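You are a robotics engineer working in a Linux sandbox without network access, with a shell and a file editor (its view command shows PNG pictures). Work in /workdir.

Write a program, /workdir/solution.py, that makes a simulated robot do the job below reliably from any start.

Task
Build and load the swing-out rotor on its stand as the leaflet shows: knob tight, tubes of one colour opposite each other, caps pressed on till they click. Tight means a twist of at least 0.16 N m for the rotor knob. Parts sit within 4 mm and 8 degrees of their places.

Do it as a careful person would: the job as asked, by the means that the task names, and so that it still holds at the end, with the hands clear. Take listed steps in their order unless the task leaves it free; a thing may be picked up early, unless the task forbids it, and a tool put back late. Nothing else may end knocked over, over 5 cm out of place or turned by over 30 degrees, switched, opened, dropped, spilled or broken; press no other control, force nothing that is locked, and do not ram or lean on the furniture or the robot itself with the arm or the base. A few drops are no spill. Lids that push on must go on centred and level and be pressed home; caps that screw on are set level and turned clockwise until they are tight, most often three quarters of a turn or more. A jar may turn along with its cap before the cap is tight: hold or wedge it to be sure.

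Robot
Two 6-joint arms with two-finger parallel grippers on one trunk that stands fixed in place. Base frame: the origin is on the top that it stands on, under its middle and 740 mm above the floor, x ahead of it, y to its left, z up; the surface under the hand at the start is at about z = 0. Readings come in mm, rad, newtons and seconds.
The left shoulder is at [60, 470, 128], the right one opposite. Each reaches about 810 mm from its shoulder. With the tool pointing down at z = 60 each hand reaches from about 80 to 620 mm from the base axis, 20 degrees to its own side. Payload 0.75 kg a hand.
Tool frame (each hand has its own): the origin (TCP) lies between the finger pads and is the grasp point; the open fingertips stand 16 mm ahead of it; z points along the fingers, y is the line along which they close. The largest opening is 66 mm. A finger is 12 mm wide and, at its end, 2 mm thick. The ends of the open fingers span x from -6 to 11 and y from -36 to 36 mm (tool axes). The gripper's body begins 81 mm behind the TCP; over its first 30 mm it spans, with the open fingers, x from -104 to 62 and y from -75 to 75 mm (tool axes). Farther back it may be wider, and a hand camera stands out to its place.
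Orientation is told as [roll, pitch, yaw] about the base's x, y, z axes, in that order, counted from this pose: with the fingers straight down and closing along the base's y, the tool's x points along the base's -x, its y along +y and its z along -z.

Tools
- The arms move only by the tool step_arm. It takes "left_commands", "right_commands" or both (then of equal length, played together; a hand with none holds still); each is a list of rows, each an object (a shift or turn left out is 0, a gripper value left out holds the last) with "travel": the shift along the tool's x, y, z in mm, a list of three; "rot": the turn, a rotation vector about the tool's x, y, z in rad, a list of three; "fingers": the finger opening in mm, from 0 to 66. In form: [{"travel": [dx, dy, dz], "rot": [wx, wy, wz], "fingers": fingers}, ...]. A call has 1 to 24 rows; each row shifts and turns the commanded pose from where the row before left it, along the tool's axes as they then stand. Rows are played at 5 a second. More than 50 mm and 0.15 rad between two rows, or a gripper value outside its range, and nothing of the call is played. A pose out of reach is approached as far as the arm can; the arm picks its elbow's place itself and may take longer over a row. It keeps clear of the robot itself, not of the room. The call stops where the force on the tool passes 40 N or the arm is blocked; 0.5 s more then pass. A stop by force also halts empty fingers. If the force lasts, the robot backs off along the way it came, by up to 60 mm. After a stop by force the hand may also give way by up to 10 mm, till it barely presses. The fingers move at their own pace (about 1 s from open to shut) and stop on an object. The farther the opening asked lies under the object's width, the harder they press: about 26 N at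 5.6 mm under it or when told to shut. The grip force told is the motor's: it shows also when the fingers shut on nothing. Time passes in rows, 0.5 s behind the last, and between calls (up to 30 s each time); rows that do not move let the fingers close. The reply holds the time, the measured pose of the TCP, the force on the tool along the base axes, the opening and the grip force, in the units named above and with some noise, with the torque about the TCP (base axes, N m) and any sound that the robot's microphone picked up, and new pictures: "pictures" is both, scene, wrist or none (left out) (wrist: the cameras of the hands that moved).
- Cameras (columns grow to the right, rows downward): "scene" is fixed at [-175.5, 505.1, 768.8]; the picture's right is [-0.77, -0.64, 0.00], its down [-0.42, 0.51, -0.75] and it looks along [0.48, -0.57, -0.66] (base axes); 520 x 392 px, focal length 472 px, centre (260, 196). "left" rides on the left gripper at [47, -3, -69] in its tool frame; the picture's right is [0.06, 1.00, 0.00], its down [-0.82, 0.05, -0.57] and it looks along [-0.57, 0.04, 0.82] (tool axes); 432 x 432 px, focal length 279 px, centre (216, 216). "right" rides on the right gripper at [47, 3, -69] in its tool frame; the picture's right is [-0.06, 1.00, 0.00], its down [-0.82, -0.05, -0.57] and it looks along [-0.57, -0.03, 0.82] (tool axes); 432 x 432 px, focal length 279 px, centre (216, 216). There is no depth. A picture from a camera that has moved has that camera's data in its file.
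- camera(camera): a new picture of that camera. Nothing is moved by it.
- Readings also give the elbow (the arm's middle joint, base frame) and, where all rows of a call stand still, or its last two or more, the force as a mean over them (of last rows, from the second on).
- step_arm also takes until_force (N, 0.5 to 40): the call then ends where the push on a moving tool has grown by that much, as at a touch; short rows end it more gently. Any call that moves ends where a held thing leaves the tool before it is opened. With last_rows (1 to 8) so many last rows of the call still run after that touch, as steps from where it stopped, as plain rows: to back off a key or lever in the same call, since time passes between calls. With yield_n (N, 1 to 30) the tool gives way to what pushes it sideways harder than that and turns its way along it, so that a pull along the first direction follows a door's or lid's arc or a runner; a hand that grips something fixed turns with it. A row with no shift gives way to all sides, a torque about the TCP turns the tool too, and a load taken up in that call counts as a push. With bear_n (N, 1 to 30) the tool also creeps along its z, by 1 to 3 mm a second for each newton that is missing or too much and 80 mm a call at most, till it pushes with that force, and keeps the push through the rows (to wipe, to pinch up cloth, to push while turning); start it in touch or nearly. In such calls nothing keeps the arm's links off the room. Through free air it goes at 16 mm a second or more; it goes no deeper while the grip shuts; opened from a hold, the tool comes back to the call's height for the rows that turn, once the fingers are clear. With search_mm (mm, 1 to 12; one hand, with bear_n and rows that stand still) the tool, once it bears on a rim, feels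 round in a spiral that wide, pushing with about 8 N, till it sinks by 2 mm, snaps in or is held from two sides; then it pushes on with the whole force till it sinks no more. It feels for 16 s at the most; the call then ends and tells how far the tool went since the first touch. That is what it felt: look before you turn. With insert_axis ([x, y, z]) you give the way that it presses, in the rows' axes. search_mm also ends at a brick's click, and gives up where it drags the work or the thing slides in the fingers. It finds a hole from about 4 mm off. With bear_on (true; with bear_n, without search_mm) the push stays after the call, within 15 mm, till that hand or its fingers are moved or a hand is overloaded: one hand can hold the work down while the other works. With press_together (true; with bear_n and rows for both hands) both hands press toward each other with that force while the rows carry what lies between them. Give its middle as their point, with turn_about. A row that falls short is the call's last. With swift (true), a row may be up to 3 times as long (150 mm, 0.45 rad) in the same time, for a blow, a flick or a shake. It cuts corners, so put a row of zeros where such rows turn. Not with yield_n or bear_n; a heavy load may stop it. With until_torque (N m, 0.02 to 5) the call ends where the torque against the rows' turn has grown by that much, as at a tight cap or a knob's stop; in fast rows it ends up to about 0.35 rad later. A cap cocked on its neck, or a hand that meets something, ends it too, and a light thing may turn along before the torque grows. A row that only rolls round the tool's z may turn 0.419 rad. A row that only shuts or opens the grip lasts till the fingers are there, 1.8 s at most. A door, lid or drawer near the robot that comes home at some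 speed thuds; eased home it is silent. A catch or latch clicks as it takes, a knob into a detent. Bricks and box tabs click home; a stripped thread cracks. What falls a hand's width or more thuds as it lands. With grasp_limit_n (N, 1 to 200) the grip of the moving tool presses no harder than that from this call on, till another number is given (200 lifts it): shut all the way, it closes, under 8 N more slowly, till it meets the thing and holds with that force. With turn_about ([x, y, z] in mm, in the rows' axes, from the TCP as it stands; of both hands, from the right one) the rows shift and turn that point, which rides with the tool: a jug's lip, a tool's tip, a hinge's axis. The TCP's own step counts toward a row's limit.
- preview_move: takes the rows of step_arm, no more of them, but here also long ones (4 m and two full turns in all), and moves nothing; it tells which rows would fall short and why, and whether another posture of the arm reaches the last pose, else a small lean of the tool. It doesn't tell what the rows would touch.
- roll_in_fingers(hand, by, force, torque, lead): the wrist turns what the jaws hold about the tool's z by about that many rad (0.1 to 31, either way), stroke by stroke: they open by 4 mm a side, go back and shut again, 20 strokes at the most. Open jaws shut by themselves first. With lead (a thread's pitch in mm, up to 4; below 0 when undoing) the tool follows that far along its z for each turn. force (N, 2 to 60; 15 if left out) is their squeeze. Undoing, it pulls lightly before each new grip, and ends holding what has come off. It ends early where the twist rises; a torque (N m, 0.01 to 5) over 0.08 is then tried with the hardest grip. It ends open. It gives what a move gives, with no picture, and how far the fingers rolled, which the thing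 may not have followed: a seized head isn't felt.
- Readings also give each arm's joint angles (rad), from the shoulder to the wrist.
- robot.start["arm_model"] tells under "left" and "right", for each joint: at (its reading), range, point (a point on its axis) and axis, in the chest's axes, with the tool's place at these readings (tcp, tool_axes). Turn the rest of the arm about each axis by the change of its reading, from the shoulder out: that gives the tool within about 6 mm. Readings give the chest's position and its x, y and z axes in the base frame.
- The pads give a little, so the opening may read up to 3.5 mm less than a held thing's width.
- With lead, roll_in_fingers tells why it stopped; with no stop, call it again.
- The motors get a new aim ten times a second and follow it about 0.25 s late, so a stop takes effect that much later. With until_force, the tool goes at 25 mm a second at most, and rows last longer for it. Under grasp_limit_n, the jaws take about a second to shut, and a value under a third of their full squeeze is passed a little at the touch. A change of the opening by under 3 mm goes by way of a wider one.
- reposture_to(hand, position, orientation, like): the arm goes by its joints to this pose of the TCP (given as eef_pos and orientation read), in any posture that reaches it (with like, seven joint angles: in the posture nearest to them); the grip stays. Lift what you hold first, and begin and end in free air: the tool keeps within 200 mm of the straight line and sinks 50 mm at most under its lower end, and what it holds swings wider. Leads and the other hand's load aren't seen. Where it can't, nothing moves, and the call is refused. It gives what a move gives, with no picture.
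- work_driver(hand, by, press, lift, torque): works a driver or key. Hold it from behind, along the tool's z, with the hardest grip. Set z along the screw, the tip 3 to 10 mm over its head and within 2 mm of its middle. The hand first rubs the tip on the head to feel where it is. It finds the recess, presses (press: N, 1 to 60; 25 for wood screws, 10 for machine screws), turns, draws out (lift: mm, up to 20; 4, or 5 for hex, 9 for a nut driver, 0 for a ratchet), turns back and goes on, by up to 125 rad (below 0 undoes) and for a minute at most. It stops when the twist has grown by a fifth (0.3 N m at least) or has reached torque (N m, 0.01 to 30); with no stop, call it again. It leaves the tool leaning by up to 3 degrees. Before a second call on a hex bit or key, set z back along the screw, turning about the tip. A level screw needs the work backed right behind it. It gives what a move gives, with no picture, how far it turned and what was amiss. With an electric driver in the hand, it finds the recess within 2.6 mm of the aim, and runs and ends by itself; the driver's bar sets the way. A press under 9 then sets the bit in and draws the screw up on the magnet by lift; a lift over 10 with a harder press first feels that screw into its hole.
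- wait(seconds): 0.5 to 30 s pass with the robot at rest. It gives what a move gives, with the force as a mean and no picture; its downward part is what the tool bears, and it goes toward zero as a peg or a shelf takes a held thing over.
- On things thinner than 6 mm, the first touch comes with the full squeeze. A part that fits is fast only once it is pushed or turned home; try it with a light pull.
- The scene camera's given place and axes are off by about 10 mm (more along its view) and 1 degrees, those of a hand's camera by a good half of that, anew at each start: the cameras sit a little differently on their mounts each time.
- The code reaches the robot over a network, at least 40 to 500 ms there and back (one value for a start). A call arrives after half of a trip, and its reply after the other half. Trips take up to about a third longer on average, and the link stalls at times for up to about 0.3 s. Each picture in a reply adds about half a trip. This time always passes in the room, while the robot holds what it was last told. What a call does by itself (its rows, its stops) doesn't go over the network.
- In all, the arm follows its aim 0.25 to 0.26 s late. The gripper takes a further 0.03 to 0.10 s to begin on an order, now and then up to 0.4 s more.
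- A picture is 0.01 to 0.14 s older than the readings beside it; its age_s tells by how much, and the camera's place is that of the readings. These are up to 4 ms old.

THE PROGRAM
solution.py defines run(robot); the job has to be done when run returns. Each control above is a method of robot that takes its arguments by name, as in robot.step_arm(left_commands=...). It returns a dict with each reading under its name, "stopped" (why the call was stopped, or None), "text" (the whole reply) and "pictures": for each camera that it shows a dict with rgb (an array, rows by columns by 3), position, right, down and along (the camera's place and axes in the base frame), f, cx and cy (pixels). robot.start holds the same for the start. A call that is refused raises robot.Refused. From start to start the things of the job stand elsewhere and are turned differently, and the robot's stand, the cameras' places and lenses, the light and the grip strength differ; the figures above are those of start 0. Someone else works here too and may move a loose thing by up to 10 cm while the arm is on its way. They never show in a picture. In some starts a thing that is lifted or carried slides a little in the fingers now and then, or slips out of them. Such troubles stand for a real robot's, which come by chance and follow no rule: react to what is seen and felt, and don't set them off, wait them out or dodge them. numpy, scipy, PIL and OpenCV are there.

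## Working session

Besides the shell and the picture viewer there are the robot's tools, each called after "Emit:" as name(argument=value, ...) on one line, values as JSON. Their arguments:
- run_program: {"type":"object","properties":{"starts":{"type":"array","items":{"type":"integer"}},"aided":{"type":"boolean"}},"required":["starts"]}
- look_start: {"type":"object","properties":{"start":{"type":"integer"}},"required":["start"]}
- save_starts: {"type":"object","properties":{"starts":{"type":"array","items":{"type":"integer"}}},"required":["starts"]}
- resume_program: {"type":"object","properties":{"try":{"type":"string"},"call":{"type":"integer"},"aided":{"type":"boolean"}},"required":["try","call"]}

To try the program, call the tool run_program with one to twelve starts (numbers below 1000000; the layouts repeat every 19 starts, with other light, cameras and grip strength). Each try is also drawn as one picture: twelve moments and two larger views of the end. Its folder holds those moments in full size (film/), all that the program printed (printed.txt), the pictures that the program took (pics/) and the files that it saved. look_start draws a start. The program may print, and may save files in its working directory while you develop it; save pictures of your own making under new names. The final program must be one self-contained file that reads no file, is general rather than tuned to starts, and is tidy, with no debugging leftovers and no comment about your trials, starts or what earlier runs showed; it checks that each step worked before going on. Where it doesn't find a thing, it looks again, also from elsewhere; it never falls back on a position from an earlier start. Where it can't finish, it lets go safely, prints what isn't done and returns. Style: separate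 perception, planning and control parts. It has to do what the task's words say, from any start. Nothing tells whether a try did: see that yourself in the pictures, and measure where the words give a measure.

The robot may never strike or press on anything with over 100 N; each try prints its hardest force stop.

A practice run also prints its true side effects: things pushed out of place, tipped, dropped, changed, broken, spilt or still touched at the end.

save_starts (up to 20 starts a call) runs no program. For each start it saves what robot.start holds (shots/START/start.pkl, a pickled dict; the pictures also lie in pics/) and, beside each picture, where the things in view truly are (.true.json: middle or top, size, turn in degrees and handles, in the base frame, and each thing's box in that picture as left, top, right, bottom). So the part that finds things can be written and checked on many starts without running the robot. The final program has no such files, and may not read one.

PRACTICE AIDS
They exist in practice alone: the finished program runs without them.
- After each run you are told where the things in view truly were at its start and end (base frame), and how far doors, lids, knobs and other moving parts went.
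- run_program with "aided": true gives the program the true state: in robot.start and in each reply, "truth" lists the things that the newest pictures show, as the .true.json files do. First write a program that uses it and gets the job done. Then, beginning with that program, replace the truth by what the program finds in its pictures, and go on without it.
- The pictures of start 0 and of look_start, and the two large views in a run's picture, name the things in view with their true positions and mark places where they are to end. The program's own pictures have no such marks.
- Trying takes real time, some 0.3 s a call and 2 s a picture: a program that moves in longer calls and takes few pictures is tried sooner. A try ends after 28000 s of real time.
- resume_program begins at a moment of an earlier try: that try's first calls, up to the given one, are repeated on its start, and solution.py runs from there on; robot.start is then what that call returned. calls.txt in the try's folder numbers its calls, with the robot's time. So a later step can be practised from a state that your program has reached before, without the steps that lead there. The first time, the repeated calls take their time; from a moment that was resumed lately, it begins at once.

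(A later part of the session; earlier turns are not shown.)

```bash
cd /workdir && cat src/00_head.py src/10_geometry.py src/20_shapes.py src/25_body.py
```

```text
"""Builds and loads a swing-out centrifuge rotor with two arms.

The file has five parts: geometry, perception, planning, control and the job itself.
Lengths are in mm, angles in rad, and poses are 4 x 4 matrices in the base frame.
"""
import itertools
import math
from contextlib import suppress
from dataclasses import dataclass, replace
from functools import cached_property

import cv2
import numpy as np
from scipy import sparse
from scipy.sparse.csgraph import connected_components, dijkstra
from scipy.spatial.distance import cdist
from scipy.spatial.transform import Rotation

# ======================================================================================
# Geometry: poses and arm kinematics
# ======================================================================================

DEG = math.pi / 180
UP = np.array([0.0, 0.0, 1.0])
SIDES = ("left", "right")


def shift(x=0.0, y=0.0, z=0.0):
    """Pure translations; the arguments may be arrays."""
    position = np.stack(np.broadcast_arrays(x, y, z), axis=-1)
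    result = np.zeros(position.shape[:-1] + (4, 4)) + np.eye(4)
    result[..., :3, 3] = position
    return result


def turn(axis, angle):
    """Pure rotations about "x", "y" or "z"; the angle may be an array."""
    i, j = {"x": (1, 2), "y": (2, 0), "z": (0, 1)}[axis]
    result = np.zeros(np.shape(angle) + (4, 4)) + np.eye(4)
    result[..., i, i] = result[..., j, j] = np.cos(angle)
    result[..., j, i] = np.sin(angle)
    result[..., i, j] = -result[..., j, i]
    return result


def make_pose(rotation, position):
    result = np.eye(4)
    result[:3, :3] = rotation
    result[:3, 3] = position
    return result


def inverse(pose):
    return make_pose(pose[:3, :3].T, -pose[:3, :3].T @ pose[:3, 3])


def apply(pose, points):
    """Carries points by a pose, or by each of a stack of poses."""
    points = np.asarray(points, float)
    if pose.ndim == 2:
        return points @ pose[:3, :3].T + pose[:3, 3]
    return points @ pose[:, :3, :3].transpose(0, 2, 1) + pose[:, None, :3, 3]


def nudge(pose, delta):
    """Shifts a pose by delta[:3] and turns it about its origin by the vector delta[3:]."""
    delta = np.asarray(delta, float)
    return make_pose(cv2.Rodrigues(delta[3:])[0] @ pose[:3, :3], pose[:3, 3] + delta[:3])


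def difference(pose, origin):
    """The nudge that leads from origin to pose."""
    spin = Rotation.from_matrix(pose[:3, :3] @ origin[:3, :3].T).as_rotvec()
    return np.r_[pose[:3, 3] - origin[:3, 3], spin]


def norm(vectors):
    return np.sqrt(np.sum(np.square(vectors), axis=-1))


def unit(vectors):
    vectors = np.asarray(vectors, float)
    return vectors / np.maximum(norm(vectors), 1e-9)[..., None]


def bearing(vector):
    return math.atan2(vector[1], vector[0])


def wrap(angle, period=2 * math.pi):
    return (angle + period / 2) % period - period / 2


def lean(pose):
    """The angle between a pose's z axis and the vertical."""
    return math.acos(float(np.clip(pose[2, 2], -1, 1)))


def levelled(pose, height):
    """A nearly upright pose made plumb about the point of its axis at that height."""
    return shift(*apply(pose, [0, 0, height]) - height * UP) @ turn("z", bearing(pose[:, 0]))


FINGERS_DOWN = turn("y", math.pi)


def hand_attitude(heading, tilt, roll=0.0):
    """Fingers down and rolled about the vertical, then tilted to point toward a heading."""
    return turn("z", heading) @ turn("y", -np.asarray(tilt)) @ turn("z", roll) @ FINGERS_DOWN


class Chain:
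    """Kinematics of one arm: waist, shoulder, elbow, forearm roll, wrist pitch, wrist roll."""

    LOWER = np.array([-3.0, -1.75, 0.33, -2.9, 0.22, -2.97])
    UPPER = np.array([3.0, 1.17, 3.00, 2.9, 2.12, 2.97])
    LINK = 300.0
    ELBOW_SETBACK = 59.55
    HAND_LENGTH = 199.75

    def __init__(self, shoulder, offsets=(0.0,) * 6):
        self.shoulder = shoulder
        self.offsets = np.array(offsets)

    def frames(self, joints):
        """Poses of the upper arm, the forearm and the tool."""
        q = np.moveaxis(joints + self.offsets, -1, 0)
        upper = self.shoulder @ turn("z", q[0]) @ turn("y", q[1])
        fore = upper @ shift(self.ELBOW_SETBACK, 0, self.LINK) @ turn("y", q[2] - math.pi / 2)
        wrist = fore @ shift(self.LINK) @ turn("x", q[3]) @ turn("y", q[4]) @ turn("x", q[5])
        return upper, fore, wrist @ shift(self.HAND_LENGTH) @ turn("y", math.pi / 2)

    def tool(self, joints):
        return self.frames(joints)[2]

    def solve(self, tool):
        """Joint angles for one tool pose or a stack of them (elbow up, wrist bent down)."""
        local = inverse(self.shoulder) @ tool
        x, y, z = np.moveaxis(local[..., :3, 3] - self.HAND_LENGTH * local[..., :3, 2], -1, 0)
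        upper, fore = math.hypot(self.ELBOW_SETBACK, self.LINK), self.LINK
        setback = math.atan2(self.ELBOW_SETBACK, self.LINK)
        cosine = np.clip((x * x + y * y + z * z - upper**2 - fore**2) / (2 * upper * fore), -1, 1)
        bend = np.arccos(cosine)
        waist = np.arctan2(y, x)
        rise = np.arctan2(np.hypot(x, y), z) - np.arctan2(fore * np.sin(bend), upper + fore * cosine)
        rest = turn("y", math.pi / 2 - rise - bend) @ turn("z", -waist) @ local @ turn("y", -math.pi / 2)
        joints = [waist, rise - setback, bend + setback,
                  np.arctan2(rest[..., 1, 0], -rest[..., 2, 0]),
                  np.arccos(np.clip(rest[..., 0, 0], -1, 1)),
                  np.arctan2(rest[..., 0, 1], rest[..., 0, 2])]
        return np.stack(joints, axis=-1) - self.offsets

    @classmethod
    def slack(cls, joints):
        """How far the joints stay from their limits; below 0 the pose is out of reach."""
        return np.minimum(joints - cls.LOWER, cls.UPPER - joints).min(axis=-1)

    def jacobian(self, joints):
        tools = self.tool(joints + np.vstack([np.zeros(6), 1e-5 * np.eye(6)]))
        return np.array([difference(tool, tools[0]) for tool in tools[1:]]).T / 1e-5


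class Readings:
    """Translates between one arm's raw readings and joint angles."""

    def __init__(self, start, side):
        self.side = side
        model = start["arm_model"][side]
        self.chain = Chain(shift(*np.add(model["point"][1], [0, 0, start["chest position"][2]])))
        mirror = model["axis"][0][2]
        self.signs = np.array([mirror, 1, 1, mirror, 1, mirror])

    def tool(self, reply):
        attitude = Rotation.from_euler("xyz", reply[self.side + "_orientation"]).as_matrix()
        return make_pose(attitude, reply[self.side + "_eef_pos"]) @ FINGERS_DOWN

    def joints(self, reply):
        """The coarsely told joint angles, sharpened by the finely told tool pose."""
        told = np.delete(reply[self.side + "_joint angles"], 2) * self.signs
        weight = np.array([10, 10, 10, 2000, 2000, 2000.0])
        system = np.vstack([self.chain.jacobian(told) * weight[:, None], 700 * np.eye(6)])
        error = np.r_[difference(self.tool(reply), self.chain.tool(told)) * weight, np.zeros(6)]
        return told + np.linalg.lstsq(system, error, rcond=None)[0]

    def posture_request(self, joints):
        tool = self.chain.tool(joints)
        attitude = Rotation.from_matrix((tool @ FINGERS_DOWN)[:3, :3]).as_euler("xyz")
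        return {"hand": self.side, "position": tool[:3, 3].tolist(), "orientation": attitude.tolist(),
                "like": np.insert(joints * self.signs, 2, 0.0).tolist()}


# ======================================================================================
# Geometry: the parts
# ======================================================================================

def ring(radius, height, count=28):
    """Points and tangents of a level circle, as rows of six numbers."""
    angle = (np.arange(count) + 0.5) * 2 * math.pi / count
    cosine, sine = np.cos(angle), np.sin(angle)
    return np.column_stack([radius * cosine, radius * sine, np.full(count, height), -sine, cosine, np.zeros(count)])


def line(start, end, spacing=7.0):
    """Points and tangents of a straight edge."""
    along = np.subtract(end, start)
    count = max(round(norm(along) / spacing), 1)
    return np.hstack([start + (np.arange(count)[:, None] + 0.5) / count * along, np.tile(unit(along), (count, 1))])


def loop(*corners):
    return np.vstack([line(a, b) for a, b in zip(corners, corners[1:] + corners[:1])])


def carry_edges(pose, edges):
    return np.hstack([apply(pose, edges[:, :3]), edges[:, 3:] @ pose[:3, :3].T])


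def crossing(start, along, low, high):
    """Where rays enter and leave a slab, as shares of their length."""
    along = np.where(np.abs(along) < 1e-9, 1e-9, along)
    first, second = (low - start) / along, (high - start) / along
    return np.minimum(first, second), np.maximum(first, second)


class Drum:
    """A solid cylinder about the z axis of its pose."""

    TAPER = 1.0  # the share of the radius that is left at the low end

    def __init__(self, radius, low, high, pose=np.eye(4)):
        self.radius, self.low, self.high = radius, low, high
        self.pose, self.inward = pose, inverse(pose)
        self.corners = apply(pose, np.vstack([ring(radius, low, 12), ring(radius, high, 12)])[:, :3])

    def flanks(self, eye):
        """The two straight edges of the silhouette."""
        eye = apply(self.inward, eye)
        half = math.acos(self.radius / max(norm(eye[:2]), self.radius))
        edge = line((self.radius * self.TAPER, 0, self.low), (self.radius, 0, self.high), min(0.7 * self.radius, 6.0))
        return np.vstack([carry_edges(self.pose @ turn("z", bearing(eye) + side), edge) for side in (-half, half)])

    def hides(self, points, eye, growth):
        start = apply(self.inward, points)
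        along = apply(self.inward, eye) - start
        enter, leave = crossing(start[:, 2], along[:, 2], self.low - growth, self.high + growth)
        squared = np.sum(along[:, :2] ** 2, axis=1) + 1e-9
        nearest = -np.sum(start[:, :2] * along[:, :2], axis=1) / squared
        spread = nearest**2 - (np.sum(start[:, :2] ** 2, axis=1) - (self.radius + growth) ** 2) / squared
        half = np.sqrt(np.maximum(spread, 0))
        return np.maximum(np.maximum(enter, nearest - half), 0) < np.minimum(np.minimum(leave, nearest + half), 1)

    def distance(self, points):
        local = apply(self.inward, points)
        sideways = norm(local[..., :2]) - self.radius
        lengthways = np.maximum(self.low - local[..., 2], local[..., 2] - self.high)
        return np.hypot(np.maximum(sideways, 0), np.maximum(lengthways, 0))


class Cone(Drum):
    """A drum whose outline runs to a point at its low end."""

    TAPER = 0.1

    def hides(self, points, eye, growth):
        return np.zeros(len(points), bool)


class ClearDrum(Cone):
    """A drum that takes up room but does not show."""

    def flanks(self, eye):
        return np.zeros((0, 6))


class Block:
    """A solid box along the axes of its pose."""

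    def __init__(self, corner, opposite, pose=np.eye(4)):
        self.low, self.high = np.minimum(corner, opposite), np.maximum(corner, opposite)
        self.inward = inverse(pose)
        self.corners = apply(pose, list(itertools.product(*zip(corner, opposite))))

    def flanks(self, eye):
        return np.zeros((0, 6))

    def hides(self, points, eye, growth):
        start = apply(self.inward, points)
        enter, leave = crossing(start, apply(self.inward, eye) - start, self.low - growth, self.high + growth)
        return np.maximum(enter.max(axis=1), 0) < np.minimum(leave.min(axis=1), 1)

    def distance(self, points):
        local = apply(self.inward, points)
        return norm(local - np.clip(local, self.low, self.high))


@dataclass(eq=False)
class Shape:
    """A kind of part. Its origin is the middle of its foot, and z is its axis."""

    name: str
    number: int
    radius: float
    height: float
    solids: list
    edges: list
    colour: str
    colour_points: list
    period: float = 0.0  # the turn after which it looks the same; 0 if it is round
    opaque: bool = True
    slopes: tuple = (0.0,)  # how steeply its axis may rise when it lies on its side
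    waist: float = 0.5  # the share of its height about which it looks most alike when turned end for end

    @cached_property
    def end_for_end(self):
        return shift(z=2 * self.waist * self.height) @ turn("y", math.pi)

    @cached_property
    def lying_poses(self):
        """How it can lie on its side with its middle over the origin."""
        poses = turn("y", math.pi / 2 - np.array(self.slopes)) @ shift(z=-self.height / 2)
        return shift(z=-apply(poses, np.vstack(self.edges)[:, :3])[..., 2].min(axis=1)) @ poses

    @cached_property
    def skin(self):
        """Points all over its outside."""
        eyes = np.array([(400, 0, -200), (-200, 350, 200), (-200, -350, 0)])
        return np.vstack([self.outline(eye)[::5, :3] for eye in eyes])

    def hides(self, points, eye, growth):
        return np.any([solid.hides(points, eye, growth) for solid in self.solids], axis=0)

    def outline(self, eye):
        """The edges that an eye sees, all in the part's own axes."""
        edges = np.vstack(self.edges + [solid.flanks(eye) for solid in self.solids])
        return edges[~self.hides(edges[:, :3], eye, -0.3)]


QUARTERS = turn("z", np.arange(4) * math.pi / 2)
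PIN_HEIGHT = 68.5
PIN_AXES = shift(z=PIN_HEIGHT) @ turn("x", np.array([-0.5, 0.5]) * math.pi)


def rotor_shape():
    solids, edges = [Drum(19, 12, 38)], [ring(19, 38)]
    for quarter in QUARTERS:
        solids.append(Block((0, -30, 0), (42, 30, 12), quarter))
        own = [line((42, -20, 12), (42, 20, 12)), line((8.4, -8.4, 38), (8.4, 8.4, 38), 5),
               carry_edges(shift(30, 30), ring(12, 12, 12)[:3])]
        for inner, outer in ((20.3, 28.8), (-20.3, -28.8)):
            solids += [Block((40, inner, 0), (83.5, outer, 10), quarter), Block((40, inner, 10), (65, outer, 20), quarter),
                       Block((78.5, inner, 10), (83.5, outer, 20), quarter)]
            own += [loop((near, inner, 20), (far, inner, 20), (far, outer, 20), (near, outer, 20))
                    for near, far in ((40, 64.5), (79, 83.5))]
            own += [line((42, y, 0), (83.5, y, 0)) for y in (inner, outer)]
            own += [line((83.5, y, 0), (83.5, y, 20)) for y in (inner, outer)] + [line((83.5, inner, 0), (83.5, outer, 0))]
        edges.append(carry_edges(quarter, np.vstack(own)))
    marks = apply(QUARTERS, [(28, 0, 12), (55, 24.5, 15), (55, -24.5, 15)]).reshape(-1, 3)
    return Shape("rotor", 1, 88, 38, solids, edges, "grey", marks, math.pi / 2)


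def tube_shape(colour, filled_to):
    solids = [Drum(10.6, 109.6, 120), ClearDrum(7.8, 20, 110), Drum(7, 22.7, filled_to), Cone(7, 1.5, 22.7)]
    return Shape(colour + " tube", 2, 10.5, 120, solids, [ring(10.6, 120, 20), ring(10.6, 109.6, 20), ring(7, filled_to, 8)],
                 colour, ring(4, 115, 4)[:, :3], slopes=(1.8 * DEG,))


STAND = Shape("stand", 1, 57.5, 134,
              [Drum(57.5, 0, 8), Drum(20, 8, 76.3), Block((-8, -8, 76), (8, 8, 112)), Drum(4.9, 114, 133)],
              [ring(57.5, 8, 48), ring(57.5, 0, 48), ring(20, 76.3), ring(4, 134, 10)]
              + [carry_edges(quarter, line((8, 8, 77), (8, 8, 111), 4)) for quarter in QUARTERS],
              "black", ring(42, 8, 12)[:, :3], math.pi / 2)
ROTOR = rotor_shape()
COLLAR = Shape("collar", 1, 16, 12, [Drum(15.9, 0, 12)], [ring(15.9, 12), ring(15.9, 0), ring(6.1, 12, 14)],
               "yellow", ring(11, 8, 6)[:, :3])
KNOB = Shape("knob", 1, 19, 28, [Drum(18.7, 12.5, 27.5), Drum(13, 0, 12.5)], [ring(18.6, 27.5), ring(18.7, 12.5)],
             "black", ring(11, 20, 6)[:, :3], slopes=(0, 24.5 * DEG), waist=0.71)
BUCKET = Shape("bucket", 4, 19, 90, [Drum(18.85, 0.3, 89.6)] + [Drum(3.4, 19, 28, axis) for axis in PIN_AXES],
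               [ring(18.85, 89.6), ring(18.85, 0.3), ring(16.4, 89.5, 16)]
               + [carry_edges(axis, ring(3.4, 28, 6)) for axis in PIN_AXES],
               "dark", line((0, 0, 0), (0, 0, 90), 15)[:, :3], math.pi)
ADAPTER = Shape("adapter", 4, 14.8, 99, [Drum(14.7, 0.3, 98.8)], [ring(14.7, 98.8), ring(14.7, 0.3), ring(9, 98.6, 14)],
                "yellow", line((0, 0, 0), (0, 0, 99), 16)[:, :3])
TUBES = (tube_shape("blue", 60.5), tube_shape("red", 90.5))
CAP = Shape("cap", 4, 22, 55, [Drum(21.3, 6.5, 54), Drum(22.3, 0, 6.5)], [ring(20.6, 54.4), ring(21.6, 6.6), ring(22.3, 0)],
            "milky", np.vstack([ring(10, height, 3) for height in (15, 30, 45)])[:, :3], opaque=False)
RACK = Shape("rack", 1, 90, 50, [Block((-84, -20, 0), (84, 20, 50))],
             [loop((-84, -20, 50), (84, -20, 50), (84, 20, 50), (-84, 20, 50))],
             "grey", line((-84, 14, 50), (84, 14, 50), 28)[:, :3], math.pi)
LEAFLET_SLANT = turn("y", 30 * DEG)
LEAFLET = Shape("leaflet", 1, 470, 266, [Block((0, -210, 0), (300, 210, 307), LEAFLET_SLANT)],
                [carry_edges(LEAFLET_SLANT, loop((0, -210, 7), (0, 210, 7), (0, 210, 307), (0, -210, 307)))],
                "grey", apply(LEAFLET_SLANT, line((0, -240, 100), (0, 240, 100), 80)[:, :3]), 2 * math.pi)
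WALL = Shape("wall", 2, 3000, 1500, [Block((0, -2000, 0), (1000, 2000, 1500))], [], "grey", [], opaque=False)
# The small parts and the leaflet of another job, to the left of this one.
NEXT_WORKPLACE = Shape("next workplace", 1, 3000, 280,
                       [Block((-1000, 440, 0), (1000, 1200, 80)), Block((-20, 520, 0), (300, 1200, 320), LEAFLET_SLANT)],
                       [], "grey", [], opaque=False)


@dataclass(eq=False)
class Part:
    """One thing in the room."""

    shape: Shape
    pose: np.ndarray
    seat: object = None  # what it has been mounted on
    fastened: bool = False  # screwed tight or clicked home

    @property
    def foot(self):
        return self.pose[:3, 3]

    @property
    def middle(self):
        return self.foot + self.pose[:3, 2] * self.shape.height / 2

    @property
    def top(self):
        return self.foot + self.pose[:3, 2] * self.shape.height

    @property
    def posture(self):
        return "lying" if abs(self.pose[2, 2]) < 0.7 else "upright" if self.pose[2, 2] > 0 else "inverted"

    @property
    def perched(self):
        """Whether it rests on something else than the table or the rack's floor."""
        if self.posture == "lying":
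            rests = [Part(self.shape, pose) for pose in self.shape.lying_poses]
            return all(abs(self.pose[2, 2] - rest.pose[2, 2]) > 0.07 or self.middle[2] > rest.middle[2] + 3 for rest in rests)
        return abs(self.pose[2, 2]) < 0.99 or self.middle[2] > self.shape.height / 2 + 8

    @property
    def size(self):
        """The radius of a ball about the middle that holds the part."""
        return math.hypot(self.shape.radius, self.shape.height / 2)

    def hides(self, points, eye):
        inward = inverse(self.pose)
        return self.shape.hides(apply(inward, points), apply(inward, eye), 0.7)

    def distance(self, points):
        local = apply(inverse(self.pose), points)
        return np.min([solid.distance(local) for solid in self.shape.solids], axis=0)


# The leaflet's steps in order: the parts, what carries them, and where they belong in its axes.
# Where a step has two kinds of parts, they take turns round the stand.
LEAFLET_STEPS = [
    ((ROTOR,), STAND, [shift(z=76.3)]),
    ((COLLAR,), ROTOR, [shift(z=38)]),
    ((KNOB,), COLLAR, [shift(z=12)]),
    ((BUCKET,), ROTOR, QUARTERS @ shift(71.7, 0, 12.9 - PIN_HEIGHT)),
    ((ADAPTER,), BUCKET, [shift(z=3.5)]),
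    (TUBES, ADAPTER, [shift(z=5.5)]),
    ((CAP,), BUCKET, [shift(z=81)]),
]


@dataclass(eq=False)
class Place:
    """Where a part belongs on its seat or, without a seat, where it is put on the table."""

    shape: Shape
    seat: Part
    offset: np.ndarray
    stopover: bool = False  # the part only waits here to be taken on

    @property
    def pose(self):
        return self.seat.pose @ self.offset if self.seat else self.offset

    def lent_to(self, shape):
        """This place as a stopover for a tube of either colour, or None."""
        return replace(self, shape=shape, stopover=True) if shape in TUBES and self.shape in TUBES else None

    def turned(self, angle):
        return replace(self, offset=self.offset @ turn("z", angle))


class Trouble(Exception):
    """A step did not work out."""


class NoWay(Trouble):
    """A move was not begun, because it cannot be made."""


class Slip(Trouble):
    """The held part has left the fingers."""


class Outdated(Trouble):
    """A part was found to rest otherwise than planned for; nothing else has changed."""


# ======================================================================================
# Geometry: the robot's body
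# ======================================================================================

WIDE_OPEN = 66.0
PINCH_POINT = np.array([2.5, 0, 8])  # the middle of the finger pads in tool axes

# Balls (x, y, z, radius) that cover the links, with room to spare everywhere but at the fingers.
FINGER_BALLS = np.array([(1, 1, 14, 2), (6, 1, 14, 2), (-0.5, 3, 7, 3.5), (6.5, 3, 7, 3.5), (-2, 4.5, -1, 5.5), (7, 4.5, -1, 5.5),
                         (-5, 7, -12, 8), (9, 7, -12, 8), (-9, 9, -25, 11), (11, 9, -25, 11),
                         (-15, 12, -41, 14), (15, 12, -41, 14), (-17, 13, -60, 17), (17, 13, -60, 17)])
HAND_BALLS = np.array([(x, y, -87, 23) for x in (-17, 12) for y in (-62, -31, 0, 31, 62)]
                      + [(-95, 0, -112, 38), (-55, 0, -115, 35), (50, 0, -82, 22), (0, 0, -120, 40),
                         (0, 0, -155, 46), (0, 0, -200, 42)])
FOREARM_BALLS = np.array([(x, 0, 0, 40) for x in range(45, 300, 45)])
UPPER_ARM_BALLS = np.array([(0, 0, z, 38) for z in (160, 200, 240)]
                           + [(x, y, z, r) for x, z, r in ((10, 285, 30), (60, 300, 34)) for y in (-30, 30)])
ARM_BASES = shift(60, np.array([-470, 470]))
TRUNK = Shape("trunk", 1, 600, 900,
              [Drum(52, 0, 45), Drum(34, 0, 95), Drum(22, 0, 900, shift(3, 0, 70) @ turn("y", -17 * DEG))]
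              + [solid for base in ARM_BASES for solid in (Drum(102, 0, 22, base), Block((-260, -100, 0), (0, 100, 22), base),
                                                           Drum(68, 0, 160, base), Block((-260, -60, 0), (0, 60, 80), base))],
              [], "dark", [])
# The room that the robot's own controller keeps free round the bases of its arms.
BERTH = Shape("berth", 1, 600, 102, [Drum(radius, 0, height, base) for base in ARM_BASES
                                     for radius, height in ((117, 85), (104, 102))], [], "dark", [])


@dataclass
class Balls:
    centres: np.ndarray
    radii: np.ndarray

    def hides(self, points, eye):
        along = points - eye
        share = np.clip((self.centres - eye) @ along.T / np.sum(along**2, axis=1), 0, 1)
        return np.any(norm(eye + share[..., None] * along - self.centres[:, None]) < self.radii[:, None], axis=0)

    def distance(self, points):
        return np.min(cdist(points, self.centres) - self.radii, axis=1)


def arm_balls(chain, joints, opening):
    """The balls of an arm in one posture, or in each of a stack of postures."""
    upper, fore, tool = chain.frames(joints)
    finger = FINGER_BALLS + [0, opening / 2, 0, 0]
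    links = [(tool, finger), (tool, finger * [1, -1, 1, 1]), (tool, HAND_BALLS), (fore, FOREARM_BALLS), (upper, UPPER_ARM_BALLS)]
    return Balls(np.concatenate([apply(frame, balls[:, :3]) for frame, balls in links], axis=-2),
                 np.concatenate([balls[:, 3] for _, balls in links]))
```

```bash
cd /workdir && cat src/30_views.py src/35_fitting.py src/40_calibration.py
```

```text
# ======================================================================================
# Perception: pictures
# ======================================================================================

class ArmModel:
    """Where an arm and its camera truly are, given its joint readings."""

    # Spread of the joint offsets, the shoulder's pose and the camera's mount.
    SPREAD = np.r_[0.01, 0.01, 0.01, 0.04, 0.04, 0.05,
                   1.5, 1.5, 1.0, 0.007, 0.007, 0.0001,
                   5.0, 5.0, 8.0, 0.012, 0.012, 0.012]

    def __init__(self, start, side):
        self.side = side
        self.readings = Readings(start, side)
        camera = start["pictures"][side]
        axes = Rotation.from_matrix(np.column_stack([camera["right"], camera["down"], camera["along"]]))
        self.told_mount = inverse(self.readings.tool(start)) @ make_pose(axes.as_matrix(), camera["position"])
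        self.set_errors(np.zeros(len(self.SPREAD)))
        self.table_colour = np.ones(3)

    def with_errors(self, errors):
        chain = Chain(nudge(self.readings.chain.shoulder, errors[6:12]), errors[:6])
        return chain, nudge(self.told_mount, errors[12:])

    def set_errors(self, errors):
        self.errors = errors
        self.chain, self.mount = self.with_errors(errors)

    def camera_slopes(self, joints):
        """How the camera's pose changes with each error, for a stack of postures."""
        cameras = self.chain.tool(joints) @ self.mount
        slopes = []
        for step in np.diag(self.SPREAD * 1e-3):
            chain, mount = self.with_errors(self.errors + step)
            moved = chain.tool(joints) @ mount
            spin = Rotation.from_matrix(moved[:, :3, :3] @ cameras[:, :3, :3].transpose(0, 2, 1))
            slopes.append(np.c_[(moved - cameras)[:, :3, 3], spin.as_rotvec()] / step.sum())
        return np.stack(slopes, axis=-1)


# Colours by their brightness, warmth and redness, each as a log ratio to the table's colour.
COLOURS = {
    "table": lambda light, warm, red: (light > -0.9) & (np.abs(warm) < 0.1),
    "milky": lambda light, warm, red: (light > -0.6) & (warm > 0.04) & (warm < 0.18),
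    "grey": lambda light, warm, red: (light > -0.6) & (warm > 0.14) & (warm < 0.4),
    "dark": lambda light, warm, red: (light < -0.7) & (np.abs(warm) < 0.4),
    "black": lambda light, warm, red: (light < np.where(warm > 0.15, 0.0, -0.7)) & (np.abs(warm) < 0.4),
    "yellow": lambda light, warm, red: (warm > 0.45) & (red < 0.5),
    "red": lambda light, warm, red: red > 0.6,
    "teal": lambda light, warm, red: (red < -0.08) & (warm > red - 0.04),
    "blue": lambda light, warm, red: warm < -0.3,
}


def finger_corners(opening):
    """The corners of both fingers in tool axes."""
    sections = [(16, -1, 8, 0, 2), (0, -7, 12, 0, 9), (-20, -16, 19, 1, 17), (-48, -28, 28, 3, 24), (-62, -28, 28, 3, 24)]
    finger = np.array([(x, opening / 2 + y, z) for z, *sizes in sections for x in sizes[:2] for y in sizes[2:]])
    return finger, finger * [1, -1, 1]


def read_pixels(image, pixels):
    column = np.clip(pixels[..., 0] + 0.5, 0, image.shape[1] - 1).astype(int)
    row = np.clip(pixels[..., 1] + 0.5, 0, image.shape[0] - 1).astype(int)
    return image[row, column]


class View:
    """One picture of a hand camera, with the posture that it was taken in."""

    JITTER = np.array([0.15, 0.15, 0.15, 0.0005, 0.0005, 0.0005])

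    def __init__(self, model, reply):
        picture = reply["pictures"][model.side]
        self.model = model
        self.rgb = np.ascontiguousarray(picture["rgb"], dtype=np.uint8)
        self.smooth = cv2.GaussianBlur(self.rgb.astype(np.float32), (0, 0), 0.6)
        self.grain = 1.0 + 1.5 * np.percentile(norm(np.diff(self.smooth[:200], axis=1)), 40)
        self.focal = picture["f"]
        self.centre = np.array([picture["cx"], picture["cy"]]) - 0.5
        self.joints = model.readings.joints(reply)
        self.opening = reply[model.side + "_gripper_width"]
        self.jitter = np.zeros(6)
        self.screens = []  # things that blocked the sight at that moment only
        self.place()

    def place(self):
        """Brings the camera's pose up to date with the arm model."""
        self.camera = nudge(self.model.chain.tool(self.joints) @ self.model.mount, self.jitter)
        self.tool = self.camera @ inverse(self.model.mount)
        self.eye = self.camera[:3, 3]
        self.open_sight = np.zeros(self.rgb.shape[:2], np.uint8)
        self.open_sight[3:-3, 3:-3] = 1
        for corners in finger_corners(self.opening):
            hull = cv2.convexHull(np.round(self.project(apply(self.tool, corners))[0]).astype(np.int32))
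            cv2.fillConvexPoly(self.open_sight, hull, 0)
            cv2.polylines(self.open_sight, [hull], True, 0, 9)

    @cached_property
    def edge_fields(self):
        """Each pixel's edge direction, sharp and blurred, as cosine and sine of the doubled angle in per cent."""
        fields = []
        for blur in (0.9, 2.2):
            image = cv2.GaussianBlur(self.smooth, (0, 0), blur)
            slope = (cv2.Sobel(image, -1, 1, 0) + 1j * cv2.Sobel(image, -1, 0, 1)) * (0.5 + blur) / 8
            doubled = np.sum(slope**2, axis=-1)
            strength = np.abs(doubled).astype(np.float32)
            rivals = cv2.GaussianBlur(strength, (0, 0), 2 * blur)
            doubled *= 100 / (strength + 0.2 * rivals + self.grain**2)
            fields.append(np.dstack([doubled.real, doubled.imag]).round().astype(np.int8))
        return fields

    def has_colour(self, pixels, colour):
        red, green, blue = np.moveaxis(np.log(read_pixels(self.smooth, pixels) / self.model.table_colour + 0.05), -1, 0)
        return COLOURS[colour](green, red - blue, red - green)

    def project(self, points):
        """Pixels and depths of points."""
        local = (points - self.eye) @ self.camera[:3, :3]
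        depth = local[..., 2]
        return local[..., :2] / np.maximum(depth, 1.0)[..., None] * self.focal + self.centre, depth

    def shows(self, pixels):
        return read_pixels(self.open_sight, pixels) > 0

    def rays(self, pixels):
        flat = (np.asarray(pixels, float) - self.centre) / self.focal
        return unit(np.concatenate([flat, np.ones_like(flat[..., :1])], axis=-1) @ self.camera[:3, :3].T)

    def pixel_slopes(self, points):
        """How each point's pixel moves with the point (n x 2 x 3)."""
        axes = self.camera[:3, :3].T
        local = (points - self.eye) @ axes.T
        depth = np.maximum(local[:, 2], 1.0)[:, None, None]
        return self.focal / depth * (axes[:2] - local[:, :2, None] / depth * axes[2])


def nudge_slopes(point_slopes, levers):
    """Turns slopes by a point's place into slopes by the nudge of the body that carries it."""
    levers = levers.reshape(levers.shape[:1] + (1,) * (point_slopes.ndim - 2) + (3,))
    return np.concatenate([point_slopes, np.cross(levers, point_slopes)], axis=-1)


# ======================================================================================
# Perception: fitting a part's outline to the edges in pictures
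# ======================================================================================

@dataclass
class Match:
    points: np.ndarray
    slopes: np.ndarray  # how each weighted offset changes as its point moves
    offsets: np.ndarray
    hits: float


@dataclass
class Fit:
    pose: np.ndarray
    support: float  # the share of the outline in view that lies on edges
    evidence: int  # how many outline points were in view


def in_the_way(part, others, view):
    """The things that may stand between a camera and a part."""
    eye, along = view.eye, part.middle - view.eye
    found = list(view.screens)
    for other in others:
        share = np.clip((other.middle - eye) @ along / (along @ along), 0, 1)
        if other is not part and other.shape.opaque and norm(eye + share * along - other.middle) < other.size + part.size * share:
            found.append(other)
    return found


def visible_outline(shape, pose, view, screens):
    """A part's edge points that a view shows, with their pixels and normals."""
    edges = carry_edges(pose, shape.outline(apply(inverse(pose), view.eye)))
    points = edges[:, :3]
    pixels, depth = view.project(points)
    along = view.project(points + edges[:, 3:])[0] - pixels
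    seen = view.shows(pixels) & (depth > 20) & (norm(along) * depth > 0.2 * view.focal)
    for screen in screens:
        seen &= ~screen.hides(points, view.eye)
    return points[seen], pixels[seen], unit(along[seen, ::-1] * [1, -1])


def edge_offsets(view, pixels, normals, reach, boldness=0.0):
    """How far along each normal the likeliest edge lies, and how clear it is (0 to 1)."""
    steps = np.arange(-math.ceil(reach) - 1.5, math.ceil(reach) + 1.6, 0.5)
    across = pixels[:, None] + steps[:, None] * normals[:, None]
    profile = sum(cv2.remap(view.smooth, np.float32(across + aside * normals[:, None, ::-1] * [1, -1]), None,
                            cv2.INTER_CUBIC, borderMode=cv2.BORDER_REPLICATE) for aside in (-1.5, 0, 1.5)) / 3
    slope = norm(profile[:, 2:] - profile[:, :-2])
    before, here, after = slope[:, :-2], slope[:, 1:-1], slope[:, 2:]
    offsets = steps[2:-2] + 0.25 * (after - before) / np.maximum(2 * here - before - after, 1e-6)
    clarity = np.where((here > before) & (here >= after), 1 / (1 + (view.grain * (1 + 3 * boldness) / (here + 1e-6)) ** 2), 0)
    best = np.argmax(clarity * here ** (0.25 + 0.35 * boldness) * np.exp(-(steps[2:-2] / reach) ** 2), axis=1)
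    rows = np.arange(len(pixels))
    return np.clip(offsets[rows, best], -reach, reach), clarity[rows, best]


def match_outline(shape, pose, view, screens, slack):
    """Pairs the outline of a part, which may be off by slack mm, with the edges in one view."""
    points, pixels, normals = visible_outline(shape, pose, view, screens)
    if len(points) == 0:
        return Match(points, points, np.zeros(0), 0.0)
    scale = view.focal / np.median(norm(points - view.eye))
    reach = max(slack * scale, 1.5 + 0.5 * scale)
    boldness = np.clip((slack - 4) / 2, 0, 1)  # a rough guess goes by the strong edges rather than the near ones
    offsets, clarity = edge_offsets(view, pixels, normals, reach, boldness)
    weight = np.sqrt(clarity) / (1 + (offsets / ((0.35 + 0.55 * boldness) * reach)) ** 2) / (0.8 + 0.4 * scale)
    slopes = np.einsum("ni,nij->nj", normals * weight[:, None], view.pixel_slopes(points))
    return Match(points, slopes, offsets * weight, clarity @ np.exp(-(offsets / (0.9 + 0.3 * scale)) ** 2))


def fit_part(part, views, others, spread, pivot=None, slack=4.0):
    """Refines a part's pose. It may shift and turn by about spread, in the axes of the pivot."""
    pivot = part.pose if pivot is None else pivot
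    carried = inverse(pivot) @ part.pose
    screens = [in_the_way(part, others, view) for view in views]
    firmness = np.diag(1 / np.maximum(spread, 1e-5) ** 2)
    motion, pose = np.zeros(6), part.pose
    for share, repeats in ((1, 8 if slack > 5.5 else 2), (0.7, 1), (0.5, 1), (0.3, 1), (0.15, 1), (0, 2)):
        for _ in range(repeats):
            matrix, gradient = firmness.copy(), -firmness @ motion
            matches = [match_outline(part.shape, pose, view, own, share * slack) for view, own in zip(views, screens)]
            for match in matches:
                slopes = nudge_slopes(match.slopes @ pivot[:3, :3], apply(inverse(pivot), match.points) - motion[:3])
                matrix += slopes.T @ slopes
                gradient += slopes.T @ match.offsets
            step = np.linalg.solve(matrix, gradient)
            motion += step
            pose = pivot @ nudge(np.eye(4), motion) @ carried
            if norm(step[:3]) + part.size * norm(step[3:]) < 0.3:
                break
    evidence = sum(len(match.points) for match in matches)
    return Fit(pose, sum(match.hits for match in matches) / max(evidence, 1), evidence)


def colour_votes(part, marks, colour, views, others):
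    """For each sighting of each mark on a part, whether it has the colour."""
    marks, votes = apply(part.pose, marks), []
    for view in views:
        pixels, depth = view.project(marks)
        seen = view.shows(pixels) & (depth > 20)
        for screen in in_the_way(part, others, view):
            seen &= ~screen.hides(marks, view.eye)
        votes += list(view.has_colour(pixels[seen], colour))
    return votes


def colour_agreement(part, views, others):
    """The share of a part's visible marks that have its colour."""
    return np.mean(colour_votes(part, part.shape.colour_points, part.shape.colour, views, others) or 0.5)


def views_of(part, views, most=8):
    """The views that show a part best."""
    showing = []
    for view in views:
        pixels, depth = view.project(apply(part.pose, part.shape.skin))
        share = np.mean(view.shows(pixels) & (depth > 20))
        if share > 0.3:
            showing.append((norm(part.middle - view.eye) / share**1.5, view))
    return [view for _, view in sorted(showing, key=lambda entry: entry[0])[:most]]


# ======================================================================================
# Perception: self-calibration
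# ======================================================================================

def find_features(view):
    grey = cv2.cvtColor(view.rgb, cv2.COLOR_RGB2GRAY)
    grey = cv2.convertScaleAbs(grey, alpha=200 / max(np.percentile(grey, 98), 50))
    finder = cv2.SIFT_create(nfeatures=600, contrastThreshold=0.02, enable_precise_upscale=True)
    keys, codes = finder.detectAndCompute(grey, view.open_sight)
    if codes is None:
        return np.zeros((0, 2)), np.zeros((0, 128), np.float32)
    return np.array([key.pt for key in keys]), np.sqrt(codes / codes.sum(axis=1, keepdims=True))


def match_features(view_a, features_a, view_b, features_b):
    """Index pairs of features that look alike and agree with one motion of the camera."""
    nothing = np.zeros((2, 0), int)
    if min(len(features_a[0]), len(features_b[0])) < 15:
        return nothing
    distance = np.sqrt(np.maximum(2 - 2 * features_a[1] @ features_b[1].T, 0))
    planes = unit(np.cross(view_a.rays(features_a[0]), view_b.eye - view_a.eye))
    leeway = 0.1 + 15 / max(norm(view_b.eye - view_a.eye), 1)
    distance[np.abs(planes @ view_b.rays(features_b[0]).T) > leeway] = 2
    nearest = np.partition(distance, 1, axis=1)
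    a = np.flatnonzero((nearest[:, 0] < 0.75 * nearest[:, 1]) & (nearest[:, 0] < 0.5))
    b = distance[a].argmin(axis=1)
    if len(a) < 15:
        return nothing
    _, fits = cv2.findEssentialMat((features_a[0][a] - view_a.centre) / view_a.focal,
                                   (features_b[0][b] - view_b.centre) / view_b.focal,
                                   np.eye(3), cv2.RANSAC, 0.995, 1 / view_a.focal, 200)
    if fits is None or fits.sum() < 14:
        return nothing
    return np.array([a, b])[:, fits.ravel() > 0]


class Landmarks:
    """Points of the room that several pictures show."""

    def __init__(self, views):
        self.views = views
        features = [find_features(view) for view in views]
        first = np.cumsum([0] + [len(pixels) for pixels, _ in features])
        links = np.hstack([match_features(views[i], features[i], views[j], features[j]) + first[[[i], [j]]]
                           for i, j in itertools.combinations(range(len(views)), 2)])
        graph = sparse.coo_matrix((np.ones(links.shape[1]), tuple(links)), shape=(first[-1], first[-1]))
        track = connected_components(graph, directed=False)[1]
        owner = np.repeat(np.arange(len(views)), np.diff(first))
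        pixels = np.vstack([pixels for pixels, _ in features])
        rays = np.vstack([view.rays(found[0]) for view, found in zip(views, features)])
        eyes = np.array([view.eye for view in views])[owner]
        points, sightings = [], []
        for number in np.flatnonzero(np.bincount(track) >= 3):
            seen = np.flatnonzero(track == number)
            across = np.eye(3) - rays[seen, :, None] * rays[seen, None, :]
            if len(set(owner[seen])) < 0.85 * len(seen) or np.linalg.eigvalsh(across.sum(axis=0))[0] < 0.02:
                continue
            point = np.linalg.solve(across.sum(axis=0), np.einsum("nij,nj->i", across, eyes[seen]))
            seen = seen[norm(unit(point - eyes[seen]) - rays[seen]) < 0.12]
            if len(seen) >= 3 and norm(point - eyes[seen]).min() > 100:
                sightings += [(len(points), index) for index in seen]
                points.append(point)
        self.points = np.array(points).reshape(-1, 3)
        self.point_of, chosen = np.array(sightings, int).reshape(-1, 2).T
        self.view_of, self.pixels = owner[chosen], pixels[chosen]

    def misses(self):
        """Each sighting's miss in pixels and its slopes by the point."""
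        miss, slopes = np.zeros((len(self.pixels), 2)), np.zeros((len(self.pixels), 2, 3))
        for index, view in enumerate(self.views):
            mine = self.view_of == index
            points = self.points[self.point_of[mine]]
            miss[mine] = view.project(points)[0] - self.pixels[mine]
            slopes[mine] = view.pixel_slopes(points)
        return miss, slopes

    def normal_equations(self, tolerance):
        """Least-squares terms for the cameras' nudges, and a function that makes the points follow."""
        miss, by_point = self.misses()
        weight = 1 / (0.4 * np.sqrt(1 + (norm(miss) / tolerance) ** 2))
        miss, by_point = miss * weight[:, None], by_point * weight[:, None, None]
        eyes = np.array([view.eye for view in self.views])
        by_view = -nudge_slopes(by_point, self.points[self.point_of] - eyes[self.view_of])
        rows = np.arange(len(miss) + 1)
        views = sparse.bsr_matrix((by_view, self.view_of, rows), shape=(miss.size, 6 * len(eyes))).tocsr()
        points = sparse.bsr_matrix((by_point, self.point_of, rows), shape=(miss.size, self.points.size)).tocsr()
        blocks = np.zeros((len(self.points), 3, 3)) + 1e-4 * np.eye(3)
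        np.add.at(blocks, self.point_of, by_point.transpose(0, 2, 1) @ by_point)
        order = np.arange(len(blocks) + 1)
        yielding = sparse.bsr_matrix((np.linalg.inv(blocks), order[:-1], order)).tocsr()
        coupling, pull = views.T @ points, points.T @ miss.ravel()

        def follow(step):
            self.points -= (yielding @ (pull + coupling.T @ step)).reshape(-1, 3)

        matrix = (views.T @ views - coupling @ yielding @ coupling.T).toarray()
        return matrix, views.T @ miss.ravel() - coupling @ (yielding @ pull), follow

    def sure_points(self):
        good = np.bincount(self.point_of, norm(self.misses()[0]) < 0.8, len(self.points))
        return self.points[good >= 3]


class Outlines:
    """Parts that stand on the table and that several pictures show."""

    def __init__(self, views, parts, others):
        self.views, self.parts, self.others = views, parts, others

    def normal_equations(self, tolerance):
        """Least-squares terms for the cameras' nudges, and a function that makes the parts follow."""
        size = 6 * len(self.views)
        matrix, gradient, followers = np.zeros((size, size)), np.zeros(size), []
        for part in self.parts:
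            own = np.diag(1 / np.array([10, 10, 0.2, 1e-5, 1e-5, 0.1 if part.shape.period else 1e-5]) ** 2)
            pull, coupling = own[2] * part.foot[2], np.zeros((size, 6))
            for view in views_of(part, self.views, 14):
                match = match_outline(part.shape, part.pose, view, in_the_way(part, self.others, view), tolerance)
                rows = slice(6 * self.views.index(view), 6 * self.views.index(view) + 6)
                by_part = nudge_slopes(match.slopes, match.points - part.foot)
                by_view = -nudge_slopes(match.slopes, match.points - view.eye)
                own += by_part.T @ by_part
                pull -= by_part.T @ match.offsets
                coupling[rows] = by_view.T @ by_part
                matrix[rows, rows] += by_view.T @ by_view
                gradient[rows] -= by_view.T @ match.offsets
            yielding = np.linalg.inv(own)
            matrix -= coupling @ yielding @ coupling.T
            gradient -= coupling @ yielding @ pull
            followers.append((part, yielding @ pull, yielding @ coupling.T))

        def follow(step):
            for part, drift, response in followers:
                part.pose = nudge(part.pose, -drift - response @ step)

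        return matrix, gradient, follow


def calibrate(models, views, sources, tolerances):
    """Adjusts the arm models until all pictures agree about the landmarks and outlines."""
    size = len(ArmModel.SPREAD)
    shared = size * len(models)
    firmness = 1 / np.r_[np.tile(ArmModel.SPREAD, len(models)), np.tile(View.JITTER, len(views))] ** 2
    errors = np.concatenate([model.errors for model in models] + [view.jitter for view in views])
    for tolerance in tolerances:
        matrices, gradients, followers = zip(*[source.normal_equations(tolerance) for source in sources])
        effect = np.zeros((len(views), 6, len(models), size))
        for index, model in enumerate(models):
            own = [view.model is model for view in views]
            effect[own, :, index] = model.camera_slopes(np.array([view.joints for view in views])[own])
        effect = np.hstack([effect.reshape(-1, shared), np.eye(6 * len(views))])
        step = -np.linalg.solve(effect.T @ sum(matrices) @ effect + np.diag(firmness),
                                effect.T @ sum(gradients) + firmness * errors)
        for follow in followers:
            follow(effect @ step)
        errors = errors + step
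        for model, own_errors in zip(models, errors[:shared].reshape(-1, size)):
            model.set_errors(own_errors)
        for view, jitter in zip(views, errors[shared:].reshape(-1, 6)):
            view.jitter = jitter
            view.place()
```

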